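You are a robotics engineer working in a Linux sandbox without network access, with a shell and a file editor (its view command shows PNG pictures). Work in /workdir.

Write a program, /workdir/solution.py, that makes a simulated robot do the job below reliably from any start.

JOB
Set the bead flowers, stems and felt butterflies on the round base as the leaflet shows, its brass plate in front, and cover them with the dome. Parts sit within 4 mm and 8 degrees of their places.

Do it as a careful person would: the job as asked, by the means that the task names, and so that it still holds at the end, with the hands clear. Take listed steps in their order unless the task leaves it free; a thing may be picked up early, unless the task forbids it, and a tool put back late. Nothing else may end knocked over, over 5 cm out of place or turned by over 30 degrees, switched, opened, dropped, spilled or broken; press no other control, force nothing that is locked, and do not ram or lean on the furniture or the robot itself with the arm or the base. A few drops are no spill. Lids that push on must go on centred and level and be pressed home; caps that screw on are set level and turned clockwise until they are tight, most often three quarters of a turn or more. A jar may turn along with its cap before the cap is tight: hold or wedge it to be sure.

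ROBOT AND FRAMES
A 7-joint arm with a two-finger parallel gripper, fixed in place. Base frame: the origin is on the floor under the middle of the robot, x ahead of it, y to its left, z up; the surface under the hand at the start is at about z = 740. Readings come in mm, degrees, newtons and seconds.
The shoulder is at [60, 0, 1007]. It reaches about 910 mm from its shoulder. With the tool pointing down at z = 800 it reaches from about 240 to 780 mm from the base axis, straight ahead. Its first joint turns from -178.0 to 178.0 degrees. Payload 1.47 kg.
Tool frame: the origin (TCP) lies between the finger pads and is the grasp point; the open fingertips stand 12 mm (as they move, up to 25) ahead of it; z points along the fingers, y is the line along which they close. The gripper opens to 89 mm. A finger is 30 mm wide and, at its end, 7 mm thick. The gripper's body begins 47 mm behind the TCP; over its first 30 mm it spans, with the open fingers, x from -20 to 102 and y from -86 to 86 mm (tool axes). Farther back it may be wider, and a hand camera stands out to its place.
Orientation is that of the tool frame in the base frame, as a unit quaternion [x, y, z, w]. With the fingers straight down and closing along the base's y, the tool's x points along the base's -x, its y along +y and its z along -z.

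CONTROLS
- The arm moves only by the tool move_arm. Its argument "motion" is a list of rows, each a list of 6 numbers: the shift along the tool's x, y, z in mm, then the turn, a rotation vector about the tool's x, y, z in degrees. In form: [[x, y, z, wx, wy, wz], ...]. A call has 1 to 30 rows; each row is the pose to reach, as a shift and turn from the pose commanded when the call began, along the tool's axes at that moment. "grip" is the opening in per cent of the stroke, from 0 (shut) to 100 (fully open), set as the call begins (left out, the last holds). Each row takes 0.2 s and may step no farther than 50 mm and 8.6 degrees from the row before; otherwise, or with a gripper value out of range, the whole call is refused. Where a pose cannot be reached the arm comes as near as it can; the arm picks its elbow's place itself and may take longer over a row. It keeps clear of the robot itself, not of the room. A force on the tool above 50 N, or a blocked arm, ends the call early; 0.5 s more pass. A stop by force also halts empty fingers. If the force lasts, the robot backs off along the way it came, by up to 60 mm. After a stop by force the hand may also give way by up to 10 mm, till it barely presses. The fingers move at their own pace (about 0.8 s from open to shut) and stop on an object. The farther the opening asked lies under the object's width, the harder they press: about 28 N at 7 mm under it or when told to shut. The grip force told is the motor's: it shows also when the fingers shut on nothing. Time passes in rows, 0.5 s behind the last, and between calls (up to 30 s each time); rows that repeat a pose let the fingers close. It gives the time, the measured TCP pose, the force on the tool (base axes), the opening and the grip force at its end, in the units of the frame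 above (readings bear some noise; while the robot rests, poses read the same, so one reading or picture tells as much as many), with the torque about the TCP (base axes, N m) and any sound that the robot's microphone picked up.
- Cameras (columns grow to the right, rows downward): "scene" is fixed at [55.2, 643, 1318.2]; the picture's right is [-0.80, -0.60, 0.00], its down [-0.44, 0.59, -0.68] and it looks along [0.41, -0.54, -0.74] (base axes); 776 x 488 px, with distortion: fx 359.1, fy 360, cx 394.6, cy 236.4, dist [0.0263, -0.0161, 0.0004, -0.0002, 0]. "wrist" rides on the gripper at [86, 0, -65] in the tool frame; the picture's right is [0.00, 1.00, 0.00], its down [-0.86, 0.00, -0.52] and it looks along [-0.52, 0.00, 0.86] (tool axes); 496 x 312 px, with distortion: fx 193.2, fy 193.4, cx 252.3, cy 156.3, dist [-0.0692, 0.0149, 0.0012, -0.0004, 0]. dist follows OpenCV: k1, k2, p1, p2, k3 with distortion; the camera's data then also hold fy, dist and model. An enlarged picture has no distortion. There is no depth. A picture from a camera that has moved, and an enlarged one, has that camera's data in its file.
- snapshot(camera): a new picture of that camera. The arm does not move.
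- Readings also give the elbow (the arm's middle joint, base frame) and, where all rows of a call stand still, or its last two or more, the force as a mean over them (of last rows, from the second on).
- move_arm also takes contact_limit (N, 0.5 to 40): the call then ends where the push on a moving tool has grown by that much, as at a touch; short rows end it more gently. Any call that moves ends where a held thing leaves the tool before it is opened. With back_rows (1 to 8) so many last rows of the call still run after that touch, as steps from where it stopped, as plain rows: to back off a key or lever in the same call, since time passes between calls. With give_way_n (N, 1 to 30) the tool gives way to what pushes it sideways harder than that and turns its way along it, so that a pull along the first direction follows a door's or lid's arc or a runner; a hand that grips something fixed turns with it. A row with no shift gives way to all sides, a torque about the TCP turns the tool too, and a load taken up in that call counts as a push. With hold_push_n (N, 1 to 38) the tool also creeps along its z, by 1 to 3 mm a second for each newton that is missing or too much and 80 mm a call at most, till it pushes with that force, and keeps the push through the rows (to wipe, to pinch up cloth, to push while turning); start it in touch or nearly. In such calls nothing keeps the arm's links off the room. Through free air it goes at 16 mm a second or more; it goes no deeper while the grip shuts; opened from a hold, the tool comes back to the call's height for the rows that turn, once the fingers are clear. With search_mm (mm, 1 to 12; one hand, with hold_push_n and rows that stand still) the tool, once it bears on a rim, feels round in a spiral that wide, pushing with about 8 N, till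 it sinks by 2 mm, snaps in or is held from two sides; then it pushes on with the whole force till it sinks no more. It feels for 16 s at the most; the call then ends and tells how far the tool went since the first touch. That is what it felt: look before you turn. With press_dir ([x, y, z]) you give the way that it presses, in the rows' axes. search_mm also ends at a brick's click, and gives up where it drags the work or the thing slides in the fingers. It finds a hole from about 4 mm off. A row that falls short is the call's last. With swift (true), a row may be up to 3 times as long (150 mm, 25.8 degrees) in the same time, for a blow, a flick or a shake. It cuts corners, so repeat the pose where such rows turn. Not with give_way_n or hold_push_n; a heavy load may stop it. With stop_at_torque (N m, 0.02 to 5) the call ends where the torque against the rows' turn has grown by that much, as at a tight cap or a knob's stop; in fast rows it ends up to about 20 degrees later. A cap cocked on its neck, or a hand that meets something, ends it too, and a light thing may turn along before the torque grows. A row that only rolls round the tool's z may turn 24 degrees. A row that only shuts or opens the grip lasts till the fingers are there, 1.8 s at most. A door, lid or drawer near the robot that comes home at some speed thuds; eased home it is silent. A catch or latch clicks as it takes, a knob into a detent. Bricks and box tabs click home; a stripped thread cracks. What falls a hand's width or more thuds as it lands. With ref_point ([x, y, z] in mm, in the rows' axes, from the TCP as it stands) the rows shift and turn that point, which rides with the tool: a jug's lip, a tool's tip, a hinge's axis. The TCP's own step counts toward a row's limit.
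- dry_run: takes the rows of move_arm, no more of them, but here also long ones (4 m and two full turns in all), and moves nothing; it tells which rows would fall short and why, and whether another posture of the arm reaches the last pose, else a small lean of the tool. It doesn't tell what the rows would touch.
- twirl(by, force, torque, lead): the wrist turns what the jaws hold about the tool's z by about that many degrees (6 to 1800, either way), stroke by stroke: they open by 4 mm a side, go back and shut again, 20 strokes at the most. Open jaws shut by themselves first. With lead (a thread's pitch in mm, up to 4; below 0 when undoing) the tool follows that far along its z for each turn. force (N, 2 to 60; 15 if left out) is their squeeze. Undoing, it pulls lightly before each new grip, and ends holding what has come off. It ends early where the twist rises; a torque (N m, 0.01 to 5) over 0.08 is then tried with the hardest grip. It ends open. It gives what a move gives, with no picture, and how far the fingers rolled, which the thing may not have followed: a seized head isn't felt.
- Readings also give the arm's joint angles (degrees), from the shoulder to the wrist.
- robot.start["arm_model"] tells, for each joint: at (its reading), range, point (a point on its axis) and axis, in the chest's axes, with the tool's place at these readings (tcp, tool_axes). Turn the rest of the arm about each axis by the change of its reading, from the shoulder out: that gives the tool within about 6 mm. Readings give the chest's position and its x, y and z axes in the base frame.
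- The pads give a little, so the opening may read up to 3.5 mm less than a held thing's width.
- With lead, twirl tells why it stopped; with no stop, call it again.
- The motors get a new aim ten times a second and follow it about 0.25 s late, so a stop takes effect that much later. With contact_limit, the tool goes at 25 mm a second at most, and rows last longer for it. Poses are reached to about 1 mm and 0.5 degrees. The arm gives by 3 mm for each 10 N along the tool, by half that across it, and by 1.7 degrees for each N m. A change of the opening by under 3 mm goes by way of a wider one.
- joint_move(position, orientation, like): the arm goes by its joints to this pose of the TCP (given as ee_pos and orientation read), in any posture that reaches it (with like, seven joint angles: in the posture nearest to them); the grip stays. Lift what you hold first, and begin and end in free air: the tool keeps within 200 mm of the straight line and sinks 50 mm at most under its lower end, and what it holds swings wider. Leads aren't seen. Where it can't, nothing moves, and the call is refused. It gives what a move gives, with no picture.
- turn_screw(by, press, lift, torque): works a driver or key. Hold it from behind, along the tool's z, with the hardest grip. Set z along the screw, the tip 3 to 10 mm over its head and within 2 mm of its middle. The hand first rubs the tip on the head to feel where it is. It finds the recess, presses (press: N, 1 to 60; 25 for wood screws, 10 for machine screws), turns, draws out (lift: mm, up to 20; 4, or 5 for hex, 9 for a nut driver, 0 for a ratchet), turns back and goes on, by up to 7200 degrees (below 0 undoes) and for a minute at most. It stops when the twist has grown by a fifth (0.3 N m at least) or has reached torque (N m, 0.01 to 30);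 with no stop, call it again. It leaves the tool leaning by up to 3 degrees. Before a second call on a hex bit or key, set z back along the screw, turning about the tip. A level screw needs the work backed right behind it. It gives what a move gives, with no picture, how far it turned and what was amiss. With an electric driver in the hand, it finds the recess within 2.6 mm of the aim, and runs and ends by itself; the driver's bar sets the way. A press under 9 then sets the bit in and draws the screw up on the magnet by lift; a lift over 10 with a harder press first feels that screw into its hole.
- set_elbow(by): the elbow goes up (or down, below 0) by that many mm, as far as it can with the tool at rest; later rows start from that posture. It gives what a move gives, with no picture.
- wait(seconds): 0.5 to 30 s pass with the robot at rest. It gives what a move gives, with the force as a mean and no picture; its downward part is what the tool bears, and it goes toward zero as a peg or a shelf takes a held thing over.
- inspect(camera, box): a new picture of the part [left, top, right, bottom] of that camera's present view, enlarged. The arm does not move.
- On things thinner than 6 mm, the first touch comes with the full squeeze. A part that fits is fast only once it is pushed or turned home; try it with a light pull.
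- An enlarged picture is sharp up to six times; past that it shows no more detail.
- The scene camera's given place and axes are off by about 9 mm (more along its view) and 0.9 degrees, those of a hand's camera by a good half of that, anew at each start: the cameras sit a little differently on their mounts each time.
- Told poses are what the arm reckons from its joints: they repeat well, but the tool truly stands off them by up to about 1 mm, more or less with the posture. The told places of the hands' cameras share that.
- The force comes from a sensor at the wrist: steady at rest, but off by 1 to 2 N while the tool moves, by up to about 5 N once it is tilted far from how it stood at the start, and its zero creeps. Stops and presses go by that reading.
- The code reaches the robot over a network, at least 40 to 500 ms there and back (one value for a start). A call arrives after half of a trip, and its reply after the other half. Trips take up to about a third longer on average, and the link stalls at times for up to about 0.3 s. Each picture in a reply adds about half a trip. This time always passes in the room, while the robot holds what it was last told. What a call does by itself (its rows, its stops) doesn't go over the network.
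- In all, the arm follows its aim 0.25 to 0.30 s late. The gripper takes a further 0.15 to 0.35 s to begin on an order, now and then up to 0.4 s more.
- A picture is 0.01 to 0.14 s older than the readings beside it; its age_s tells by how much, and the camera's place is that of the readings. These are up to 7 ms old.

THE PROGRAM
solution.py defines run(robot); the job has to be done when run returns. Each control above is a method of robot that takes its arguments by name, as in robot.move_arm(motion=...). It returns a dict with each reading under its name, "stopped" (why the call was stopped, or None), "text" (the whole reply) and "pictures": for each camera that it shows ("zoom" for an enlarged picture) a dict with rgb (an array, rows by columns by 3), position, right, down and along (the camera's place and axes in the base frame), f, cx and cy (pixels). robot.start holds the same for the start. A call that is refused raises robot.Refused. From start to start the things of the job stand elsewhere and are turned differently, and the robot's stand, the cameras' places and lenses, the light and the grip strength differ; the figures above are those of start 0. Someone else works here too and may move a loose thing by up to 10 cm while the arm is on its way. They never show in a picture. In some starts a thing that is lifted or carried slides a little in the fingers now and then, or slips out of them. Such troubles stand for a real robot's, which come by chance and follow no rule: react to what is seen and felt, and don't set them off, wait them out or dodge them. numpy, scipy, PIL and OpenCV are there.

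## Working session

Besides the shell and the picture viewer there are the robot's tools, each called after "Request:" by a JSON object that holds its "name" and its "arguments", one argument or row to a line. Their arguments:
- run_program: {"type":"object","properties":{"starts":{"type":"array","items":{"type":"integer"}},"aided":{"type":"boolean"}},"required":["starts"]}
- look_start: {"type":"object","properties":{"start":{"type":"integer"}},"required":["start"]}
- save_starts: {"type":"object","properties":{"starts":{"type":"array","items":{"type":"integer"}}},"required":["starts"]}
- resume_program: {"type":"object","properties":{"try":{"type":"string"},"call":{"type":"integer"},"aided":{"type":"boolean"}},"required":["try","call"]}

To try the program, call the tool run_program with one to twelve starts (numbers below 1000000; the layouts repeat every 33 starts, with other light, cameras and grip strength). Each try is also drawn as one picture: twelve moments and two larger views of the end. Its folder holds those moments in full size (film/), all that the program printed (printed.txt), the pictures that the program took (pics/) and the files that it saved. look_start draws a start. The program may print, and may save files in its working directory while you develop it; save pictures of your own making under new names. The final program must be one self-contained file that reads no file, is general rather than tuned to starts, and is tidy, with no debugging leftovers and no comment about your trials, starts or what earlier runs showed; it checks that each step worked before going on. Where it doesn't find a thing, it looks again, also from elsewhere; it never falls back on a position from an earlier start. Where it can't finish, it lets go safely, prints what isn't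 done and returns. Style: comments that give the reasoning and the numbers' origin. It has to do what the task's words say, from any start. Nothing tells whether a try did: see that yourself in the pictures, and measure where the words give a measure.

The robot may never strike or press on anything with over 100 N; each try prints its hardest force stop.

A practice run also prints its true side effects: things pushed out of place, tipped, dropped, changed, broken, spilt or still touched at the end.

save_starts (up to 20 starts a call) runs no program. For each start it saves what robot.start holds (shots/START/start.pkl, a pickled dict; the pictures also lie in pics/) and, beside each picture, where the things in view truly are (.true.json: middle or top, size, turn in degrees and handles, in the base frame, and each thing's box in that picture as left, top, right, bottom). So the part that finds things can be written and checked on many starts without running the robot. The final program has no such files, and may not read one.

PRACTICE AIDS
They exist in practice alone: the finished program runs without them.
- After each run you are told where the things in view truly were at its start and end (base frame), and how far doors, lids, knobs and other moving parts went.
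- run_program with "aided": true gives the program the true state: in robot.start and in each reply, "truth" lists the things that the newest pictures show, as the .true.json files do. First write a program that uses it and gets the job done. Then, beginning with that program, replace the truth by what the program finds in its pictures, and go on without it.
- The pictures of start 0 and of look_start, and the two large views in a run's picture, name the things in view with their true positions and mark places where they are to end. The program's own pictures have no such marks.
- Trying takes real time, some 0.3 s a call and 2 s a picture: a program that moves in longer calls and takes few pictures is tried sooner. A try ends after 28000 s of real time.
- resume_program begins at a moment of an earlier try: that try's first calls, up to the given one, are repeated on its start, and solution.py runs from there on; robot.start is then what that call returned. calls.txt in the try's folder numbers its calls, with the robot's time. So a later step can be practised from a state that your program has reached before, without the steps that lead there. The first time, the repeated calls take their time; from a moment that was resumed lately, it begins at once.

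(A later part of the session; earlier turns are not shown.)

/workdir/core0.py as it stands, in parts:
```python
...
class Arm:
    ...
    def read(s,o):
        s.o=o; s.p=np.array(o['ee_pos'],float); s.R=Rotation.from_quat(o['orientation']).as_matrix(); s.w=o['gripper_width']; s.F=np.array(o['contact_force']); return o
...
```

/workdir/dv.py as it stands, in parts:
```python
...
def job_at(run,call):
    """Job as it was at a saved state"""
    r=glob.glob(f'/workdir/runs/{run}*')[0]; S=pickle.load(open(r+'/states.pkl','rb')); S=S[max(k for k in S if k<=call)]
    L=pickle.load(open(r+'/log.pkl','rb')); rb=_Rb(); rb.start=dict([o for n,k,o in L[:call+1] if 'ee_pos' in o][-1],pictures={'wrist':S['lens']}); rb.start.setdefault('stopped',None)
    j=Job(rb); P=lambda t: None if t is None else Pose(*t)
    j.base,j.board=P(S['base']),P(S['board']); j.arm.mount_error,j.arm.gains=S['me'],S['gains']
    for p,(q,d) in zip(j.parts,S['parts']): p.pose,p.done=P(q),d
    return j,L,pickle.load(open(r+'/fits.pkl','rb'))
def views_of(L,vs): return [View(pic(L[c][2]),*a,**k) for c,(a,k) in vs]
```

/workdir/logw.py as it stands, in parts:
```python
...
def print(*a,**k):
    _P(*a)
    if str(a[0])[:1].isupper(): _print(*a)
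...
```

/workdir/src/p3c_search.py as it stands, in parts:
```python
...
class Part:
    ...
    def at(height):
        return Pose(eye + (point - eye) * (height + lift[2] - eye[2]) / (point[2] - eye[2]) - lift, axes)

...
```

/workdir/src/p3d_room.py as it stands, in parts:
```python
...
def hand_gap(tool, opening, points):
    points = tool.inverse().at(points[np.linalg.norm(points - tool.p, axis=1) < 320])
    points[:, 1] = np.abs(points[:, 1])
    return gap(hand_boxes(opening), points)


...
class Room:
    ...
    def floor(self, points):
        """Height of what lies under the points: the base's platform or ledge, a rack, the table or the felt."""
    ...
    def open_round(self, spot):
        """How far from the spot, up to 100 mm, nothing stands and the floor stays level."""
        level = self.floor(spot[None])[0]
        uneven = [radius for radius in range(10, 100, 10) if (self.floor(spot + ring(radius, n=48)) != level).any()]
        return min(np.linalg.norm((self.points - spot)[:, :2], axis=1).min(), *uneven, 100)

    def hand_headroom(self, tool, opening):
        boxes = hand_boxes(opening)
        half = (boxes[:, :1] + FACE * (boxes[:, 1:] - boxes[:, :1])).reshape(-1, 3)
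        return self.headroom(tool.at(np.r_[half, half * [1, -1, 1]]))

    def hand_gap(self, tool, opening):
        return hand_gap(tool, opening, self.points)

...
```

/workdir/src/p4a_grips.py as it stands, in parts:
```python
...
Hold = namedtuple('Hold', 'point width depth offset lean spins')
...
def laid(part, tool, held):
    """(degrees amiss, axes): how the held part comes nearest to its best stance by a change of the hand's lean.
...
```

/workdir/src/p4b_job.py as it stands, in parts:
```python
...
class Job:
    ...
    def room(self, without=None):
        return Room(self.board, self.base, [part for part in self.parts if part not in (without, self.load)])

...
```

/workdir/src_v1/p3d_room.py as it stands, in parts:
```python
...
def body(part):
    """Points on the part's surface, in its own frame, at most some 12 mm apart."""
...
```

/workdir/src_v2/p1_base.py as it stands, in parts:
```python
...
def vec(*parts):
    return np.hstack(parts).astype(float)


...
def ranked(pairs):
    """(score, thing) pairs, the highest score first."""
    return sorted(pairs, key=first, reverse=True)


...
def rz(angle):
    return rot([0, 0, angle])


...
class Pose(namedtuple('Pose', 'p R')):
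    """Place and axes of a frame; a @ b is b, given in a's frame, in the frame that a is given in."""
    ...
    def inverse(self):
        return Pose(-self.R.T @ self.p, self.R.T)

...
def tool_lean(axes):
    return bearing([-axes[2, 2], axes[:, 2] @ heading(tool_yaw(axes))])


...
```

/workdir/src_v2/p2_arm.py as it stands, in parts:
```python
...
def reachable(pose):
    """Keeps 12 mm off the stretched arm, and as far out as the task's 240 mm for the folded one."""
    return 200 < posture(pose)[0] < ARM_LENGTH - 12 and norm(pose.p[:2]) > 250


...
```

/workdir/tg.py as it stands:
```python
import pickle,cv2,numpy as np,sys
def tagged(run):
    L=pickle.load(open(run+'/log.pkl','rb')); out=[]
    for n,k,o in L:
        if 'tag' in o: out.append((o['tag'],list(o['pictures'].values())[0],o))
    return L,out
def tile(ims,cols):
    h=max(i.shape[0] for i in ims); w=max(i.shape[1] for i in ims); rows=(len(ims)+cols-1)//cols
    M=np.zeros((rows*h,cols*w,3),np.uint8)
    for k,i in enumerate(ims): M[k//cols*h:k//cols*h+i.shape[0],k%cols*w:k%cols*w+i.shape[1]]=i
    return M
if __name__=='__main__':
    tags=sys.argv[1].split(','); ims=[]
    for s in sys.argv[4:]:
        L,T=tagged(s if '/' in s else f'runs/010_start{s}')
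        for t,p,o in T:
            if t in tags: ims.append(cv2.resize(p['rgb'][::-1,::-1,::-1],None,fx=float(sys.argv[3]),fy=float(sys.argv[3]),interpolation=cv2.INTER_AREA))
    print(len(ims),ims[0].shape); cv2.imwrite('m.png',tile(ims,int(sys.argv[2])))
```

```bash
cd /workdir && for s in 37 39 41; do echo "--- $s"; n=$(grep -n "no free place" runs/019_start$s/trace.txt | head -1 | cut -d: -f1); sed -n "$((n-14)),$((n))p" runs/019_start$s/trace.txt | cut -c1-150; done; for s in 35 36 44 46 47; do echo "--- $s";  grep -E "^DROP the|^nudge|^put down|^Trouble|^examine.*\] [1-9][0-9]+\.|^candidate|^unseen" runs/019_start$s/trace.txt | grep -v "held thing left" | cut -c1-110 | uniq | head -32; done
```

```text
--- 37
  [109] move 21 t=223.6 p=[522.0, 273.9, 946.8] F=[0.3, -0.1, -0.3] w=47.4 j=[30, 14, 1, 103, 0, 63, 91] grip=52.7 
  [110] pic
examine the yellow flower [0.74 0.6 ] [506.8 288.6 784.1] 177.3 150.6
plan the yellow flower inf
grip the yellow flower 30.8 yaw 16 lean 24 own -158 [ 6.  -0.  19.9]
  [111] move 22 t=233.5 p=[513.6, 281.4, 946.3] F=[0.8, -0.5, -0.3] w=47.4 j=[22, 22, 15, 91, -12, 79, -28] grip=52.7 
  [112] move 22 t=238.6 p=[505.6, 288.0, 946.3] F=[0.5, -0.1, -0.1] w=47.4 j=[11, 0, 24, 129, -18, 30, -147] grip=52.7 
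  [113] move 6 t=240.6 p=[504.6, 287.8, 822.1] F=[0.6, -0.5, 0.3] w=47.4 j=[16, 16, 15, 131, -48, 15, -122] 
  [114] move 11 t=243.4 p=[504.3, 288.4, 781.4] F=[0.1, -0.2, -0.1] w=47.4 j=[21, 22, 8, 129, -60, 11, -111] contact_limit=4 
  [115] pic
beside the yellow flower 0.46 [ 0.23 -0.02 -0.35] 177.8
  [116] move 2 t=244.7 p=[505.0, 287.6, 781.6] F=[0.4, -0.3, 0.0] w=47.4 j=[21, 22, 9, 129, -59, 10, -112] contact_limit=4 
  [117] move 1 t=246.1 p=[505.0, 287.5, 781.5] F=[0.4, -0.4, 0.1] w=30.7 j=[21, 22, 9, 129, -59, 10, -112] grip=0.0 
  [118] move 7 t=248.2 p=[505.3, 287.3, 803.3] F=[0.8, -0.2, -0.2] w=30.7 j=[17, 19, 13, 130, -52, 13, -118] 
Trouble: there is no free place for the yellow flower
--- 39
  [84] move 4 t=203.9 p=[442.7, 236.0, 825.8] F=[0.1, 0.0, -0.1] w=47.2 j=[24, 5, 11, 141, -39, 26, -96] 
  [85] pic
examine the red flower [0.89 0.69] [437.6 211.3 767. ] 91.1 159.3
plan the red flower inf
grip the red flower 30.8 yaw -113 lean -12 own -103 [10.5  0.  21.6]
  [86] move 4 t=208.0 p=[442.9, 236.5, 862.3] F=[-0.1, 0.3, 0.1] w=47.2 j=[24, -1, 12, 141, -31, 31, -104] 
  [87] move 22 t=213.0 p=[436.4, 220.3, 862.4] F=[-0.1, -0.2, 0.0] w=47.2 j=[18, -6, 13, 150, -11, 18, -27] grip=52.7 
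  [88] move 4 t=214.4 p=[436.3, 219.7, 817.6] F=[0.1, 0.0, 0.4] w=47.2 j=[15, 2, 13, 150, -27, 10, -15] 
  [89] move 9 t=216.8 p=[437.1, 219.6, 784.9] F=[-0.2, -0.1, 0.1] w=47.2 j=[19, 9, 6, 148, -45, 5, 0] contact_limit=4 
  [90] pic
beside the red flower 0.68 [ 0.44 -0.16  0.21] 90.2
  [91] move 2 t=218.0 p=[436.9, 219.3, 785.0] F=[0.1, 0.1, 0.3] w=47.2 j=[19, 9, 6, 148, -46, 4, 2] contact_limit=4 
  [92] move 1 t=219.9 p=[436.9, 219.4, 784.9] F=[-0.1, 0.1, 0.3] w=30.8 j=[19, 9, 6, 148, -46, 4, 2] grip=0.0 
  [93] move 7 t=221.9 p=[436.3, 219.6, 806.4] F=[-0.2, 0.0, -0.1] w=30.8 j=[15, 4, 12, 150, -33, 7, -9] 
Trouble: there is no free place for the red flower
--- 41
  [59] move 20 t=129.9 p=[459.0, 267.6, 945.5] F=[-0.1, 0.1, 0.0] w=47.1 j=[30, 10, 6, 106, -4, 73, -15] grip=52.7 
  [60] move 20 t=134.7 p=[473.2, 253.4, 945.3] F=[0.1, -0.1, -0.2] w=47.1 j=[31, 4, 0, 116, 0, 60, 92] grip=52.7 
  [61] pic
examine the red flower [0.74 0.61] [461.  267.5 782.2] 179.2 83.7
plan the red flower inf
grip the red flower 30.8 yaw 9 lean 30 own -150 [10.5 -0.  21.6]
  [62] move 22 t=143.3 p=[466.7, 260.6, 946.3] F=[0.0, -0.2, -0.4] w=47.1 j=[32, 14, 4, 101, -8, 78, -25] grip=52.7 
  [63] move 22 t=148.3 p=[459.5, 266.3, 946.0] F=[0.0, -0.4, 0.2] w=47.1 j=[32, -10, 4, 142, -32, 25, -126] grip=52.7 
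  [64] move 6 t=150.1 p=[459.6, 267.4, 824.6] F=[0.1, -0.2, 0.0] w=47.1 j=[28, 8, 4, 140, -73, 13, -88] 
  [65] move 11 t=153.0 p=[459.4, 267.3, 783.9] F=[-0.2, -0.3, 0.0] w=47.1 j=[29, 15, 2, 136, -90, 12, -71] contact_limit=4 
  [66] pic
beside the red flower 0.66 [-0.23  0.3   0.32] 179.0
  [67] move 1 t=155.2 p=[459.4, 267.2, 784.0] F=[-0.1, -0.3, 0.0] w=30.8 j=[29, 15, 2, 136, -90, 12, -71] grip=0.0 
  [68] move 7 t=157.2 p=[459.4, 266.9, 806.5] F=[0.0, 0.0, 0.0] w=30.8 j=[28, 11, 3, 139, -81, 12, -80] 
Trouble: there is no free place for the red flower
--- 35
DROP the red flower at [557. 257. 831.] board [187. -87.  81.]
examine the red flower [0.7  0.96] [558.4 258.3 751.5] 53.9 128.8
put down the red flower [376. 569. 753.] 56
examine the red flower [0.91 0.97] [376.8 568.  750.2] 52.1 11.3
DROP the yellow flower at [575. 269. 887.] board [191. -65. 137.]
unseen the yellow flower 0.1
candidate the yellow flower [572.6 272.8 750.3] 50
examine the yellow flower [0.83 0.99] [571.1 273.9 752. ] 53.9 91.4
put down the yellow flower [345. 406. 753.] 56
examine the yellow flower [0.93 0.97] [347.2 407.4 749.9] 51.7 91.6
DROP the pink flower at [525. 341. 825.] board [105. -49.  75.]
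DROP the short stem at [282. 523. 892.] board [-196.  -92.  142.]
examine the short stem [0.99 0.87] [290.1 524.5 751.4] 80.7 -176.1
nudge the short stem [-71.  71.   0.] 2.6 45 -15
unseen the short stem 0.33
candidate the short stem [303.9 538.2 755.1] 87
examine the short stem [0.92 0.85] [303.6 537.4 752.2] 81.1 -116.8
Trouble: the hand has no room to take the short stem
examine the short stem [0.92 0.83] [304.1 537.5 752.5] 80.6 -116.8
Trouble: the hand has no room to take the short stem
examine the short stem [0.93 0.84] [303.9 537.7 752.5] 80.6 -116.7
Trouble: the hand has no room to take the short stem
examine the short stem [0.92 0.83] [304.1 537.5 752.5] 81.0 -116.4
Trouble: the hand has no room to take the short stem
examine the short stem [0.92 0.85] [303.9 537.3 752. ] 81.0 -116.5
Trouble: the hand has no room to take the short stem
examine the short stem [0.93 0.85] [303.9 537.4 752.3] 80.8 -116.4
Trouble: the hand has no room to take the short stem
DROP the medium stem at [399. 519. 879.] board [-110.  -12.  129.]
unseen the medium stem 0.06
candidate the medium stem [396.8 520.8 750.4] 2
DROP the long stem at [312. 487. 959.] board [-150.  -96.  209.]
--- 36
DROP the red flower at [442. 221. 843.] board [ 82. -43.  93.]
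unseen the red flower 0.1
candidate the red flower [454.6 218.1 750.4] 50
examine the red flower [0.96 0.87] [453.9 218.7 752.1] 54.3 61.5
put down the red flower [275. 272. 753.] 56
examine the red flower [0.91 0.95] [275.1 272.1 750.5] 52.0 62.7
DROP the yellow flower at [545.  39. 900.] board [ 284. -100.  150.]
DROP the pink flower at [490. 283. 842.] board [72. 34. 92.]
unseen the pink flower 0.1
candidate the pink flower [488.8 272.1 764.3] 0
DROP the short stem at [201. 386. 871.] board [-205.  -95.  121.]
DROP the medium stem at [300. 386. 876.] board [-135.  -25.  126.]
unseen the medium stem 0.24
candidate the medium stem [303.1 389.6 746.8] 80
examine the medium stem [0.95 0.94] [304.4 388.4 752.6] 85.1 122.3
Trouble: the fingers met something beside the medium stem
examine the medium stem [0.94 0.92] [304.4 388.2 752.6] 85.2 122.5
Trouble: the fingers met something beside the medium stem
examine the medium stem [0.94 0.91] [304.7 388.2 752.8] 85.0 122.4
Trouble: the fingers met something beside the medium stem
examine the medium stem [0.94 0.91] [304.7 388.2 752.9] 84.8 122.4
Trouble: the fingers met something beside the medium stem
examine the medium stem [0.94 0.92] [304.3 388.1 752.4] 85.4 122.5
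Trouble: the fingers met something beside the medium stem
examine the medium stem [0.95 0.93] [304.6 388.3 752.4] 85.1 122.5
DROP the long stem at [240. 347. 882.] board [-151.  -95.  132.]
DROP the orange butterfly at [354. 490. 906.] board [-170.   86.  156.]
examine the orange butterfly [0.76 0.81] [376.5 509.4 788.6] 41.2 -49.7
put down the orange butterfly [308. 288. 750.] 0
DROP the purple butterfly at [374. 508. 832.] board [-169.  113.   82.]
examine the purple butterfly [0.55 0.8 ] [373.5 521.  752.6] 51.3 -58.7
put down the purple butterfly [308. 287. 750.] 0
--- 44
DROP the red flower at [510. 319. 833.] board [155. -75.  83.]
unseen the red flower 0.1
candidate the red flower [553.8 342.3 749.9] 4
examine the red flower [0.73 0.54] [553.4 333.2 781.1] 178.2 138.4
put down the red flower [423. 388. 765.] 92
examine the red flower [0.9  0.85] [426.5 392.4 763.3] 88.2 -52.6
put down the red flower [432. 362. 752.] 56
examine the red flower [0.91 0.9 ] [433.6 361.8 749.6] 52.9 100.3
DROP the yellow flower at [565. 206. 839.] board [ 274. -117.   89.]
DROP the pink flower at [487. 316. 825.] board [141. -93.  75.]
DROP the short stem at [352. 527. 891.] board [-103.  -38.  141.]
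unseen the short stem 0.19
candidate the short stem [352.6 528.5 749.6] 78
examine the short stem [0.86 0.98] [352.3 529.7 749.9] 81.5 146.4
nudge the short stem [-26. -97.   0.] 1.0 -195 0
examine the short stem [0.97 0.93] [329.4 522.2 750.8] 82.3 113.4
put down the short stem [457. 372. 754.] 87
examine the short stem [0.85 0.91] [457.2 371.5 750.7] 82.2 -96.9
put down the short stem [457. 372. 754.] 86
examine the short stem [0.82 0.86] [457.1 372.8 751.1] 82.6 -96.2
put down the short stem [421. 399. 754.] 87
examine the short stem [0.86 0.95] [420.5 398.9 751.6] 81.3 23.9
DROP the medium stem at [362. 555. 878.] board [-116.  -10.  128.]
unseen the medium stem 0.18
candidate the medium stem [362.4 556.  749.9] 1
DROP the long stem at [368. 525. 958.] board [-90. -28. 208.]
unseen the long stem 0.2
candidate the long stem [511.  576.6 799.4] 87
examine the long stem [0.47 0.08] [464.6 446.4 830.5] 95.1 -167.6
candidate the long stem [507.4 574.7 783.4] 87
unseen the long stem 0.08
candidate the long stem [449.7 535.8 787. ] 89
--- 46
DROP the red flower at [467. 357. 849.] board [ 53. -28.  99.]
unseen the red flower 0.1
candidate the red flower [463.7 370.1 764.2] 1
examine the red flower [0.93 0.8 ] [467.8 360.7 773.5] 32.9 173.4
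DROP the yellow flower at [555. 235. 911.] board [201. -52. 161.]
unseen the yellow flower 0.1
candidate the yellow flower [544.3 234.2 751. ] 52
examine the yellow flower [0.93 0.98] [543.8 234.9 751.8] 53.0 119.9
put down the yellow flower [332. 528. 753.] 55
examine the yellow flower [0.96 0.9 ] [332.2 527.6 750.5] 50.8 54.6
DROP the pink flower at [535. 414. 847.] board [61. 61. 97.]
unseen the pink flower 0.1
candidate the pink flower [535.9 409.7 781.9] 55
examine the pink flower [0.88 0.85] [536.4 409.9 781.9] 52.6 131.8
DROP the short stem at [237. 492. 885.] board [-205.  -95.  135.]
DROP the medium stem at [207. 528. 864.] board [-252.  -91.  114.]
unseen the medium stem 0.11
candidate the medium stem [212.3 531.3 752.1] 85
examine the medium stem [0.94 0.95] [214.  531.7 753. ] 85.7 72.7
Trouble: the fingers met something beside the medium stem
examine the medium stem [0.95 0.95] [214.1 531.5 753.1] 85.9 73.0
Trouble: the fingers met something beside the medium stem
examine the medium stem [0.94 0.95] [214.  531.7 753.2] 85.9 73.1
Trouble: the fingers met something beside the medium stem
examine the medium stem [0.97 0.96] [214.1 531.7 753.3] 86.0 73.1
Trouble: the fingers met something beside the medium stem
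examine the medium stem [0.94 0.96] [214.2 531.8 753.1] 85.8 73.2
Trouble: the fingers met something beside the medium stem
examine the medium stem [0.95 0.95] [214.1 531.5 753.4] 85.7 73.3
Trouble: the fingers met something beside the medium stem
DROP the long stem at [388. 459. 900.] board [-75. -12. 150.]
unseen the long stem 0.22
--- 47
DROP the red flower at [450. 329. 845.] board [ 61. -11.  95.]
unseen the red flower 0.1
candidate the red flower [449.3 322.  764.7] 0
DROP the yellow flower at [528. 147. 869.] board [244. -86. 119.]
DROP the pink flower at [384. 306. 850.] board [ 30. -74. 100.]
unseen the pink flower 0.1
candidate the pink flower [377.1 296.5 764.7] 2
DROP the short stem at [205. 470. 870.] board [-213.  -83.  120.]
examine the short stem [0.98 0.68] [205.8 473.6 750.7] 79.7 135.7
put down the short stem [388. 256. 756.] 88
examine the short stem [0.94 0.92] [387.1 254.7 756.2] 87.6 16.5
DROP the medium stem at [190. 480. 887.] board [-230.  -87.  137.]
examine the medium stem [0.94 0.79] [192.8 478.9 752. ] 64.3 132.5
put down the medium stem [408. 555. 754.] 86
examine the medium stem [0.87 0.92] [411.4 557.7 752.6] 86.0 39.6
put down the medium stem [369. 259. 754.] 86
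examine the medium stem [0.78 0.91] [368.9 258.5 752.6] 86.2 39.5
put down the medium stem [410. 556. 754.] 86
examine the medium stem [0.95 0.97] [408.7 555.7 752.3] 85.9 39.4
put down the medium stem [567. 395. 754.] 86
examine the medium stem [0.91 0.89] [567.5 395.4 752.3] 85.4 -140.6
DROP the long stem at [240. 417. 903.] board [-150.  -96.  153.]
DROP the orange butterfly at [311. 605. 917.] board [-233.   88.  167.]
examine the orange butterfly [0.58 0.4 ] [335.1 667.6 755.4] 51.6 -90.3
Trouble: the orange butterfly is not between the fingers
examine the orange butterfly [0.54 0.45] [335.2 667.8 754.9] 51.6 -91.5
Trouble: the orange butterfly is not between the fingers
examine the orange butterfly [0.57 0.43] [335.1 668.2 755. ] 52.2 -93.6
Trouble: the fingers shut to 20.4 mm on the orange butterfly, which is 46.8 mm wide
examine the orange butterfly [0.45 0.35] [346.6 665.2 755. ] 44.4 -116.4
Trouble: the orange butterfly is not between the fingers
examine the orange butterfly [0.53 0.31] [345.5 664.3 755.5] 52.8 -135.5
```

```bash
cd /workdir && python - <<'E'
s=open('dv.py').read()
s=s.replace("    return j,L,pickle","    j.held=P(S['held']); j.load=None if S['load'] is None else j.parts[S['load']]; j.hold=S['hold'] and Hold(*S['hold']); j.skew=S['skew']\n    return j,L,pickle")
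open('dv.py','w').write(s)
E
cat > t27.py <<'E'
from dv import *
from collections import Counter
for run,c in (('019_start37',118),('019_start39',93),('019_start41',68)):
    j=job_at(run,c)[0]; part=j.load; room=j.room()
    amiss,axes=laid(part,j.arm.pose,j.held); print(run,amiss,Pose(0,axes).tilt,tool_lean((Pose(vec(0,0,0),axes)@j.held.inverse()).R))
    spots = [vec(j.board.at([x, y, 0])[:2], room.felt) for x in range(-300, 301, 30) for y in range(-120, 121, 30)]
    spots = [(room.open_round(spot), spot) for spot in spots if room.floor(spot[None])[0] == room.felt]
    print([(round(f),j.board.inverse().at(s).round()[:2].tolist()) for f,s in ranked(spots)[:8]]); C=Counter()
    for (free, spot), yaw in product(ranked(spots)[:8], range(0, 360, 30)):
        turn = rz(yaw) @ axes
        middle = turn @ (part.body.min(0) + part.body.max(0)) / 2
        pose = Pose(spot - vec(middle[:2], (part.body @ turn[2]).min()), turn); tool=pose@j.held.inverse()
        C[reachable(tool),round(room.hand_headroom(tool,30.8)/5)*5,bool(room.hand_gap(tool,40)>1)]+=1
    print(sorted(C.items()))
E
python t27.py; for s in 36 46; do echo "--- $s"; grep -B4 "fingers met" runs/019_start$s/trace.txt | grep -E "^grip|contact_limit|^Trou" | cut -c1-190 | head -12; done
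```

```text
019_start37 42.37069396094293 98.37069396094293 -60.00000000000002
[(50, [-90.0, 120.0]), (50, [60.0, 120.0]), (50, [90.0, 90.0]), (50, [90.0, 120.0]), (50, [90.0, -120.0]), (49, [-300.0, -30.0]), (45, [120.0, 120.0]), (43, [-300.0, 0.0])]
[((False, -30, False), 1), ((False, -30, True), 2), ((False, -20, False), 2), ((False, -10, False), 2), ((False, -5, False), 34), ((False, -5, True), 6), ((True, -30, False), 15), ((True, -30, True), 4), ((True, -20, False), 3), ((True, -15, False), 4), ((True, -10, False), 3), ((True, -5, False), 14), ((True, -5, True), 6)]
019_start39 0.9156365489268481 55.08436345107315 -48.00000000000002
[(60, [-60.0, -90.0]), (53, [-150.0, -30.0]), (50, [-120.0, -30.0]), (50, [-90.0, -120.0]), (50, [-90.0, -90.0]), (50, [-90.0, -60.0]), (50, [-60.0, -120.0]), (50, [-30.0, -120.0])]
[((False, -5, True), 13), ((True, -10, False), 2), ((True, -10, True), 6), ((True, -5, False), 41), ((True, -5, True), 34)]
019_start41 34.647111319387065 90.64711131938707 -59.99999999999997
[(50, [-150.0, -30.0]), (50, [-90.0, -120.0]), (50, [-60.0, -120.0]), (50, [-30.0, -120.0]), (50, [-0.0, -120.0]), (50, [30.0, -120.0]), (50, [60.0, -120.0]), (50, [90.0, -120.0])]
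[((False, -15, False), 1), ((False, -10, False), 2), ((False, -10, True), 5), ((True, -35, False), 13), ((True, -35, True), 16), ((True, -25, False), 3), ((True, -20, False), 6), ((True, -15, False), 6), ((True, -10, False), 17), ((True, -10, True), 27)]
--- 36
grip the medium stem 13.4 yaw -148 lean 0 own -85 [10.5  0.  22. ]
  [291] move 7 t=569.6 p=[345.9, 413.1, 788.0] F=[0.1, 0.5, 0.0] w=28.9 j=[42, 22, 14, 121, -9, 38, 30] contact_limit=4 stopped in row 6: the force on the tool changed by as much as was aske
Trouble: the fingers met something beside the medium stem
grip the medium stem 13.4 yaw 32 lean 0 own 85 [-10.5   0.   22. ]
  [300] move 7 t=591.9 p=[343.8, 413.8, 782.1] F=[-1.1, 1.8, -0.6] w=28.3 j=[12, 31, 45, 120, -33, 42, -134] contact_limit=4 stopped in row 7: the force on the tool changed by as much as was
Trouble: the fingers met something beside the medium stem
grip the medium stem 13.4 yaw -148 lean 0 own -85 [10.5 -0.  22. ]
  [309] move 7 t=613.5 p=[346.0, 413.1, 786.2] F=[0.2, 0.7, -0.6] w=29.6 j=[37, 23, 19, 121, -12, 38, 32] contact_limit=4 stopped in row 7: the force on the tool changed by as much as was as
Trouble: the fingers met something beside the medium stem
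grip the medium stem 13.4 yaw 32 lean 0 own 85 [ 0.  0. 20.]
  [318] move 7 t=635.3 p=[353.9, 419.3, 793.8] F=[-0.2, 0.7, 0.5] w=29.6 j=[8, 34, 51, 116, -37, 47, -132] contact_limit=4 stopped in row 5: the force on the tool changed by as much as was a
Trouble: the fingers met something beside the medium stem
--- 46
grip the medium stem 13.4 yaw -197 lean -6 own -92 [10.5  0.  22. ]
  [317] move 7 t=635.9 p=[257.9, 517.6, 790.3] F=[0.9, 0.4, 0.3] w=28.7 j=[61, 30, 11, 108, -17, 44, 101] contact_limit=4 stopped in row 6: the force on the tool changed by as much as was as
Trouble: the fingers met something beside the medium stem
grip the medium stem 13.4 yaw -17 lean 6 own 92 [-10.5   0.   22. ]
  [328] move 7 t=656.6 p=[258.0, 518.2, 790.1] F=[1.1, 0.3, -0.1] w=29.7 j=[37, 37, 39, 106, -38, 50, -67] contact_limit=4 stopped in row 6: the force on the tool changed by as much as was a
Trouble: the fingers met something beside the medium stem
  [343] move 7 t=686.8 p=[257.5, 518.6, 790.1] F=[0.5, -0.3, -0.3] w=29.0 j=[62, 30, 10, 108, -16, 44, 100] contact_limit=4 stopped in row 6: the force on the tool changed by as much as was 
Trouble: the fingers met something beside the medium stem
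grip the medium stem 13.4 yaw -17 lean 6 own 92 [-10.5   0.   22. ]
  [354] move 7 t=707.0 p=[257.2, 517.9, 790.4] F=[-0.2, -1.2, 0.9] w=30.0 j=[37, 36, 38, 106, -37, 50, -67] contact_limit=4 stopped in row 6: the force on the tool changed by as much as was 
Trouble: the fingers met something beside the medium stem
  [369] move 7 t=737.0 p=[258.3, 518.4, 789.7] F=[0.7, -0.2, -0.3] w=29.7 j=[62, 30, 10, 108, -16, 43, 99] contact_limit=4 stopped in row 6: the force on the tool changed by as much as was a
```

```bash
cd /workdir && ls && wc -l src/*.py && cat src/p1_base.py src/p2_arm.py
```

```text
bad1.pkl
bad2.pkl
cal.pkl
cal0.py
core0.py
drops.txt
dv.py
ed.py
exp1.py
gains.pkl
lib0.py
logw.py
m.png
m2.png
m3.png
meas.py
mk.sh
mont.py
o1.txt
o2.txt
pics
resume.txt
runs
shots
solution.py
src
src_v1
src_v2
start0
t1.py
t10.py
t11.py
t12.py
t13.py
t14.py
t15.py
t16.py
t17.py
t18.py
t19.py
t2.py
t20.py
t21.py
t22.py
t23.py
t24.py
t25.py
t26.py
t27.py
t3.py
t4.py
t5.py
t6.py
t7.py
t8.py
t9.py
tab.py
tf.py
tg.py
th.py
tour.py
tr.sh
ts.sh
vf.py
  185 src/p1_base.py
  154 src/p2_arm.py
  108 src/p3a_base.py
  228 src/p3b_shapes.py
  160 src/p3c_search.py
  128 src/p3d_room.py
   61 src/p4a_grips.py
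  877 src/p4b_job.py
 1901 total
"""Dome display: flowers, stems and butterflies go on the walnut base, and the dome over them.

Everything is found with the wrist camera. A part is looked at before it is gripped, measured
in the fingers before it is put down, and measured again once it has been let go.
Lengths are in mm, angles in degrees, forces in N.
"""
from collections import namedtuple
from itertools import combinations, permutations, product

import cv2
import numpy as np
from scipy.ndimage import map_coordinates
from scipy.optimize import least_squares
from scipy.spatial.transform import Rotation


class Trouble(Exception):
    """A step did not work out; the text says what was seen or felt."""


# ---------------------------------------------------------------------------------- geometry

UP = np.array([0., 0., 1.])


def vec(*parts):
    return np.hstack(parts).astype(float)


def first(items):
    return items[0]


def ranked(pairs):
    """(score, thing) pairs, the highest score first."""
    return sorted(pairs, key=first, reverse=True)


def norm(v):
    return float(np.linalg.norm(v))


def unit(v):
    return v / np.maximum(np.linalg.norm(v, axis=-1, keepdims=True), 1e-9)


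def wrap(angle):
    return (angle + 180) % 360 - 180


def rot(rotation_vector):
    return Rotation.from_rotvec(rotation_vector, degrees=True).as_matrix()


def rotvec(matrix):
    return Rotation.from_matrix(matrix).as_rotvec(degrees=True)


def trued(matrix):
    """The nearest exact rotation; rounding errors would else grow with each product."""
    return Rotation.from_matrix(matrix).as_matrix()


def rz(angle):
    return rot([0, 0, angle])


def heading(angle):
    return rz(angle)[:, 0]


def bearing(v):
    return float(np.degrees(np.arctan2(v[1], v[0])))


def ring(radius, z=0., n=24):
    a = np.arange(n) * 2 * np.pi / n
    return np.c_[radius * np.cos(a), radius * np.sin(a), np.full(n, z)]


class Pose(namedtuple('Pose', 'p R')):
    """Place and axes of a frame; a @ b is b, given in a's frame, in the frame that a is given in."""

    def __matmul__(self, other):
        return Pose(self.p + self.R @ other.p, self.R @ other.R)

    def inverse(self):
        return Pose(-self.R.T @ self.p, self.R.T)

    def at(self, points):
        return np.asarray(points, float) @ self.R.T + self.p

    def shifted(self, by):
        return Pose(self.p + by, self.R)

    def turned(self, turn, point):
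        """After the turn (a matrix) about a point."""
        return Pose(point + turn @ (self.p - point), turn @ self.R)

    def raised_to(self, z):
        return Pose(vec(self.p[:2], z), self.R)

    @property
    def yaw(self):
        """Turn about the vertical of a frame that stands about upright."""
        return bearing([self.R[0, 0] + self.R[1, 1], self.R[1, 0] - self.R[0, 1]])

    @property
    def tilt(self):
        return float(np.degrees(np.arccos(np.clip(self.R[2, 2], -1, 1))))


def tool_axes(yaw, lean=0.):
    """Fingers down, the camera looking toward the bearing yaw, the fingers leaning that way too."""
    return rz(yaw) @ rot([0, -lean, 0]) @ np.diag([-1., 1., -1.])


def tool_yaw(axes):
    return bearing(axes[:, 1]) - 90


def tool_lean(axes):
    return bearing([-axes[2, 2], axes[:, 2] @ heading(tool_yaw(axes))])


def fingertip(opening):
    """The fingers swing on 55 mm links: their tips are 12 mm ahead of the TCP when open, 25 at most."""
    return 55 * np.sqrt(1 - ((opening / 2 - 9) / 55) ** 2) - 30


# ---------------------------------------------------------------------------------- camera

# The wrist camera's told place in the tool frame (columns: right, down, along).
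MOUNT = Pose(vec(86.35, 0, -65.25), trued([[0, -.85599, -.517], [1, 0, 0], [0, -.517, .85599]]))


class View:
    """A picture with its camera. mount_error (3 shifts, 3 turns) corrects the camera's told pose."""

    def __init__(self, picture, mount_error=(0,) * 6, gains=(1, 1, 1)):
        self.rgb = picture['rgb'].astype(np.float32) * np.float32(gains)
        self.smooth = cv2.GaussianBlur(self.rgb, (0, 0), .8)
        self.maps = {}
        self.f = vec(picture['f'], picture.get('fy') or picture['f'])
        self.centre = vec(picture['cx'], picture['cy'])
        self.dist = picture.get('dist')
        self.size = vec(self.rgb.shape[1::-1])
        axes = np.stack([picture[k] for k in ('right', 'down', 'along')], 1)
        self.told = Pose(vec(picture['position']), trued(axes))
        self.tool = self.told @ MOUNT.inverse()
        self.correct(mount_error)

    def correct(self, mount_error):
        self.eye = self.told @ Pose(vec(mount_error[:3]), rot(mount_error[3:6]))
        return self

    def depth(self, points):
        return (points - self.eye.p) @ self.eye.R[:, 2]

    def project(self, points):
        q = (points - self.eye.p) @ self.eye.R
        z = np.maximum(q[..., 2], 1.)
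        x, y = np.clip(q[..., 0] / z, -3, 3), np.clip(q[..., 1] / z, -3, 3)
        if self.dist is not None:
            k1, k2, p1, p2, k3 = self.dist
            r = np.minimum(x * x + y * y, 3.)
            g = 1 + r * (k1 + r * (k2 + r * k3))
            x, y = (x * g + 2 * p1 * x * y + p2 * (r + 2 * x * x),
                    y * g + p1 * (r + 2 * y * y) + 2 * p2 * x * y)
        return np.stack([x, y], -1) * self.f + self.centre

    def inside(self, pixels, margin=2):
        return ((pixels >= margin) & (pixels <= self.size - 1 - margin)).all(-1)

    def sample(self, image, pixels):
        """Values of an image of this view at an (n, m, 2) array of pixels; 0 off the picture."""
        return cv2.remap(image, pixels.astype(np.float32), None, cv2.INTER_LINEAR)


def grid(centre, half, step):
    """Level square of points around centre, as a (rows, columns, 3) array; x grows with the column."""
    g = np.arange(-int(half / step), int(half / step) + 1) * float(step)
    x, y = np.meshgrid(g, g)
    return np.stack([x, y, 0 * x], -1) + centre



# ---------------------------------------------------------------------------------- arm

# From the arm model: the shoulder's place, the stretched length from there to the wrist joint,
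# and the way from the wrist joint to the TCP across and along the tool.
SHOULDER = vec(60, 0, 1007)
ARM_LENGTH, WRIST_ACROSS, WRIST_ALONG = 649., 76., 247.
OPEN = 88.8
STILL = [0.] * 6


def outward(point):
    return bearing(point - SHOULDER)


def posture(pose):
    """Distance from shoulder to wrist joint, and the last joint's angle, with the elbow straight up."""
    along = pose.R[:, 2]
    flange = pose.p - WRIST_ALONG * along - SHOULDER
    # Over the table the forearm points outward and some 25 degrees down.
    forearm = unit(flange * [1, 1, 0]) - .45 * UP
    across = unit(forearm - (forearm @ along) * along)
    roll = -bearing([across @ pose.R[:, 0], across @ pose.R[:, 1]])
    return norm(flange - WRIST_ACROSS * across), roll


def reachable(pose):
    """Keeps 12 mm off the stretched arm, and as far out as the task's 240 mm for the folded one."""
    return 200 < posture(pose)[0] < ARM_LENGTH - 12 and norm(pose.p[:2]) > 250


def reachable_at_all(point):
    return 230 < norm(point[:2]) and norm((point - SHOULDER)[:2]) < 880


def drawn_in(pose):
    """The pose, brought toward the robot as far as the arm's length asks."""
    for _ in range(8):
        pose = pose.shifted(-heading(outward(pose.p)) * max(posture(pose)[0] - (ARM_LENGTH - 13), 0))
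    return pose


class Arm:
    """Moves in the base frame, the grip in mm, and pictures with a corrected camera."""

    def __init__(self, robot):
        self.robot = robot
        self.lens = robot.start['pictures']['wrist']
        self.mount_error = np.zeros(6)
        self.gains = np.ones(3)
        self._read(robot.start)

    def _read(self, reply, aim=None):
        self.opening = reply['gripper_width']
        self.force, self.torque = vec(reply['contact_force']), vec(reply['wrist_torque'])
        self.roll = reply['joint angles'][6]
        self.pose = Pose(vec(reply['ee_pos']), Rotation.from_quat(reply['orientation']).as_matrix())
        # Rows count from the commanded pose, so an aim that was reached beats the noisy reading.
        if aim and self.near(aim, 2):
            self.pose = aim
        return reply['stopped']

    def _call(self, control, aim=None, **arguments):
        try:
            return self._read(getattr(self.robot, control)(**arguments), aim)
        except self.robot.Refused as refusal:
            raise Trouble(f'the arm refused a move: {refusal}') from None

    def near(self, pose, mm):
        return norm(pose.p - self.pose.p) < mm and norm(rotvec(pose.R.T @ self.pose.R)) < .6 * mm

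    def send(self, poses, opening=None, **options):
        """One call with a row for each pose. Returns why it was stopped, or None."""
        back = self.pose.inverse()
        rows = [vec(q.p, rotvec(q.R)).tolist() for q in (back @ pose for pose in poses)]
        if opening is not None:
            options['grip'] = float(np.clip(100 * opening / OPEN, 0, 100))
        return self._call('move_arm', poses[-1], motion=rows, **options)

    def _swing(self, start, goal):
        """Turn about the vertical from start to goal, the way round that the last joint allows.

        The joint ends at 175 degrees; the arm makes up some 25 more by moving its elbow aside.
        """
        turn = wrap(tool_yaw(goal.R) - tool_yaw(start.R))
        now = self.roll + wrap(posture(start)[1] - self.roll)
        about = now - turn + wrap(outward(goal.p) - outward(start.p))
        then = about + wrap(posture(goal)[1] - about)
        return turn + 360 * np.sign(then) * (abs(then) > 200)

    def way(self, start, goal, speed=160., turn_rate=35.):
        """The rows of a straight move, cut into calls that each start and end softly."""
        swing = self._swing(start, goal)
        rest = rotvec(start.R.T @ rz(-swing) @ goal.R)
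        angle = abs(swing) + norm(rest)
        # A row takes 0.2 s; one call takes 30 rows, two of which go to the soft start and end.
        rows = max(norm(goal.p - start.p) / (.2 * speed), angle / (.2 * turn_rate), 1)
        calls = int(np.ceil(max(rows / 26, angle / 170)))
        n = int(np.ceil(rows / calls)) + 2
        steps = np.minimum(np.minimum(np.arange(n), np.arange(n)[::-1]) * .34 + .33, 1) if n > 3 else np.ones(2)
        return [[drawn_in(Pose(start.p + s * (goal.p - start.p), rz(s * swing) @ start.R @ rot(s * rest)))
                 for s in (call + np.cumsum(steps) / steps.sum()) / calls] for call in range(calls)]

    def go(self, goal, speed=160., **options):
        """Straight move. Returns why it ended early, or None."""
        for poses in self.way(self.pose, goal, speed):
            stopped = self.send(poses, **options)
            if not stopped and not self.near(poses[-1], 4):
                self.rest()
                stopped = None if self.near(poses[-1], 4) else 'it fell short'
            if stopped:
                return stopped
        return None

    def move(self, goal, **options):
        """A move that has to arrive."""
        stopped = self.go(goal, **options)
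        if stopped:
            raise Trouble(f'a move ended early ({stopped})')

    def unfold(self, goal):
        """Goes by the joints, into the posture with the elbow up and the wrist unflipped."""
        self._call('joint_move', position=goal.p.tolist(), orientation=Rotation.from_matrix(goal.R).as_quat().tolist(),
                   like=[outward(goal.p), 15, 0, 95, 0, 80, posture(goal)[1]])

    def grip(self, opening):
        """Opening 0 squeezes with the full force."""
        self.send([self.pose], opening)

    def rest(self):
        self._call('wait', self.pose, seconds=.5)

    def _view(self, picture):
        view = View(picture, self.mount_error, self.gains)
        # The camera's told pose is steadier than the TCP's. But each move misses anew by some 0.3 mm,
        # so only a part of this miss tells of the commanded pose.
        off, share = self.pose.inverse() @ view.tool, .35 if self.near(view.tool, 2) else 1
        self.pose = self.pose @ Pose(share * off.p, rot(share * rotvec(off.R)))
        return view

    def snapshot(self):
        return self._view(self.robot.snapshot(camera='wrist')['pictures']['wrist'])

    def zoom(self, point, half):
        """Enlarged picture that shows half mm above and below the point."""
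        eye = self.pose @ MOUNT
        wide = View(dict(self.lens, position=eye.p, right=eye.R[:, 0], down=eye.R[:, 1], along=eye.R[:, 2]),
                    self.mount_error)
        share = np.clip(2 * wide.f[1] * half / max(wide.depth(point), 1) / wide.size[1], 1 / 6, 1)
        reach = share * wide.size / 2
        middle = np.clip(wide.project(point), reach, wide.size - reach)
        box = [int(round(x)) for x in vec(middle - reach, middle + reach)]
        return self._view(self.robot.inspect(camera='wrist', box=box)['pictures']['zoom'])
```

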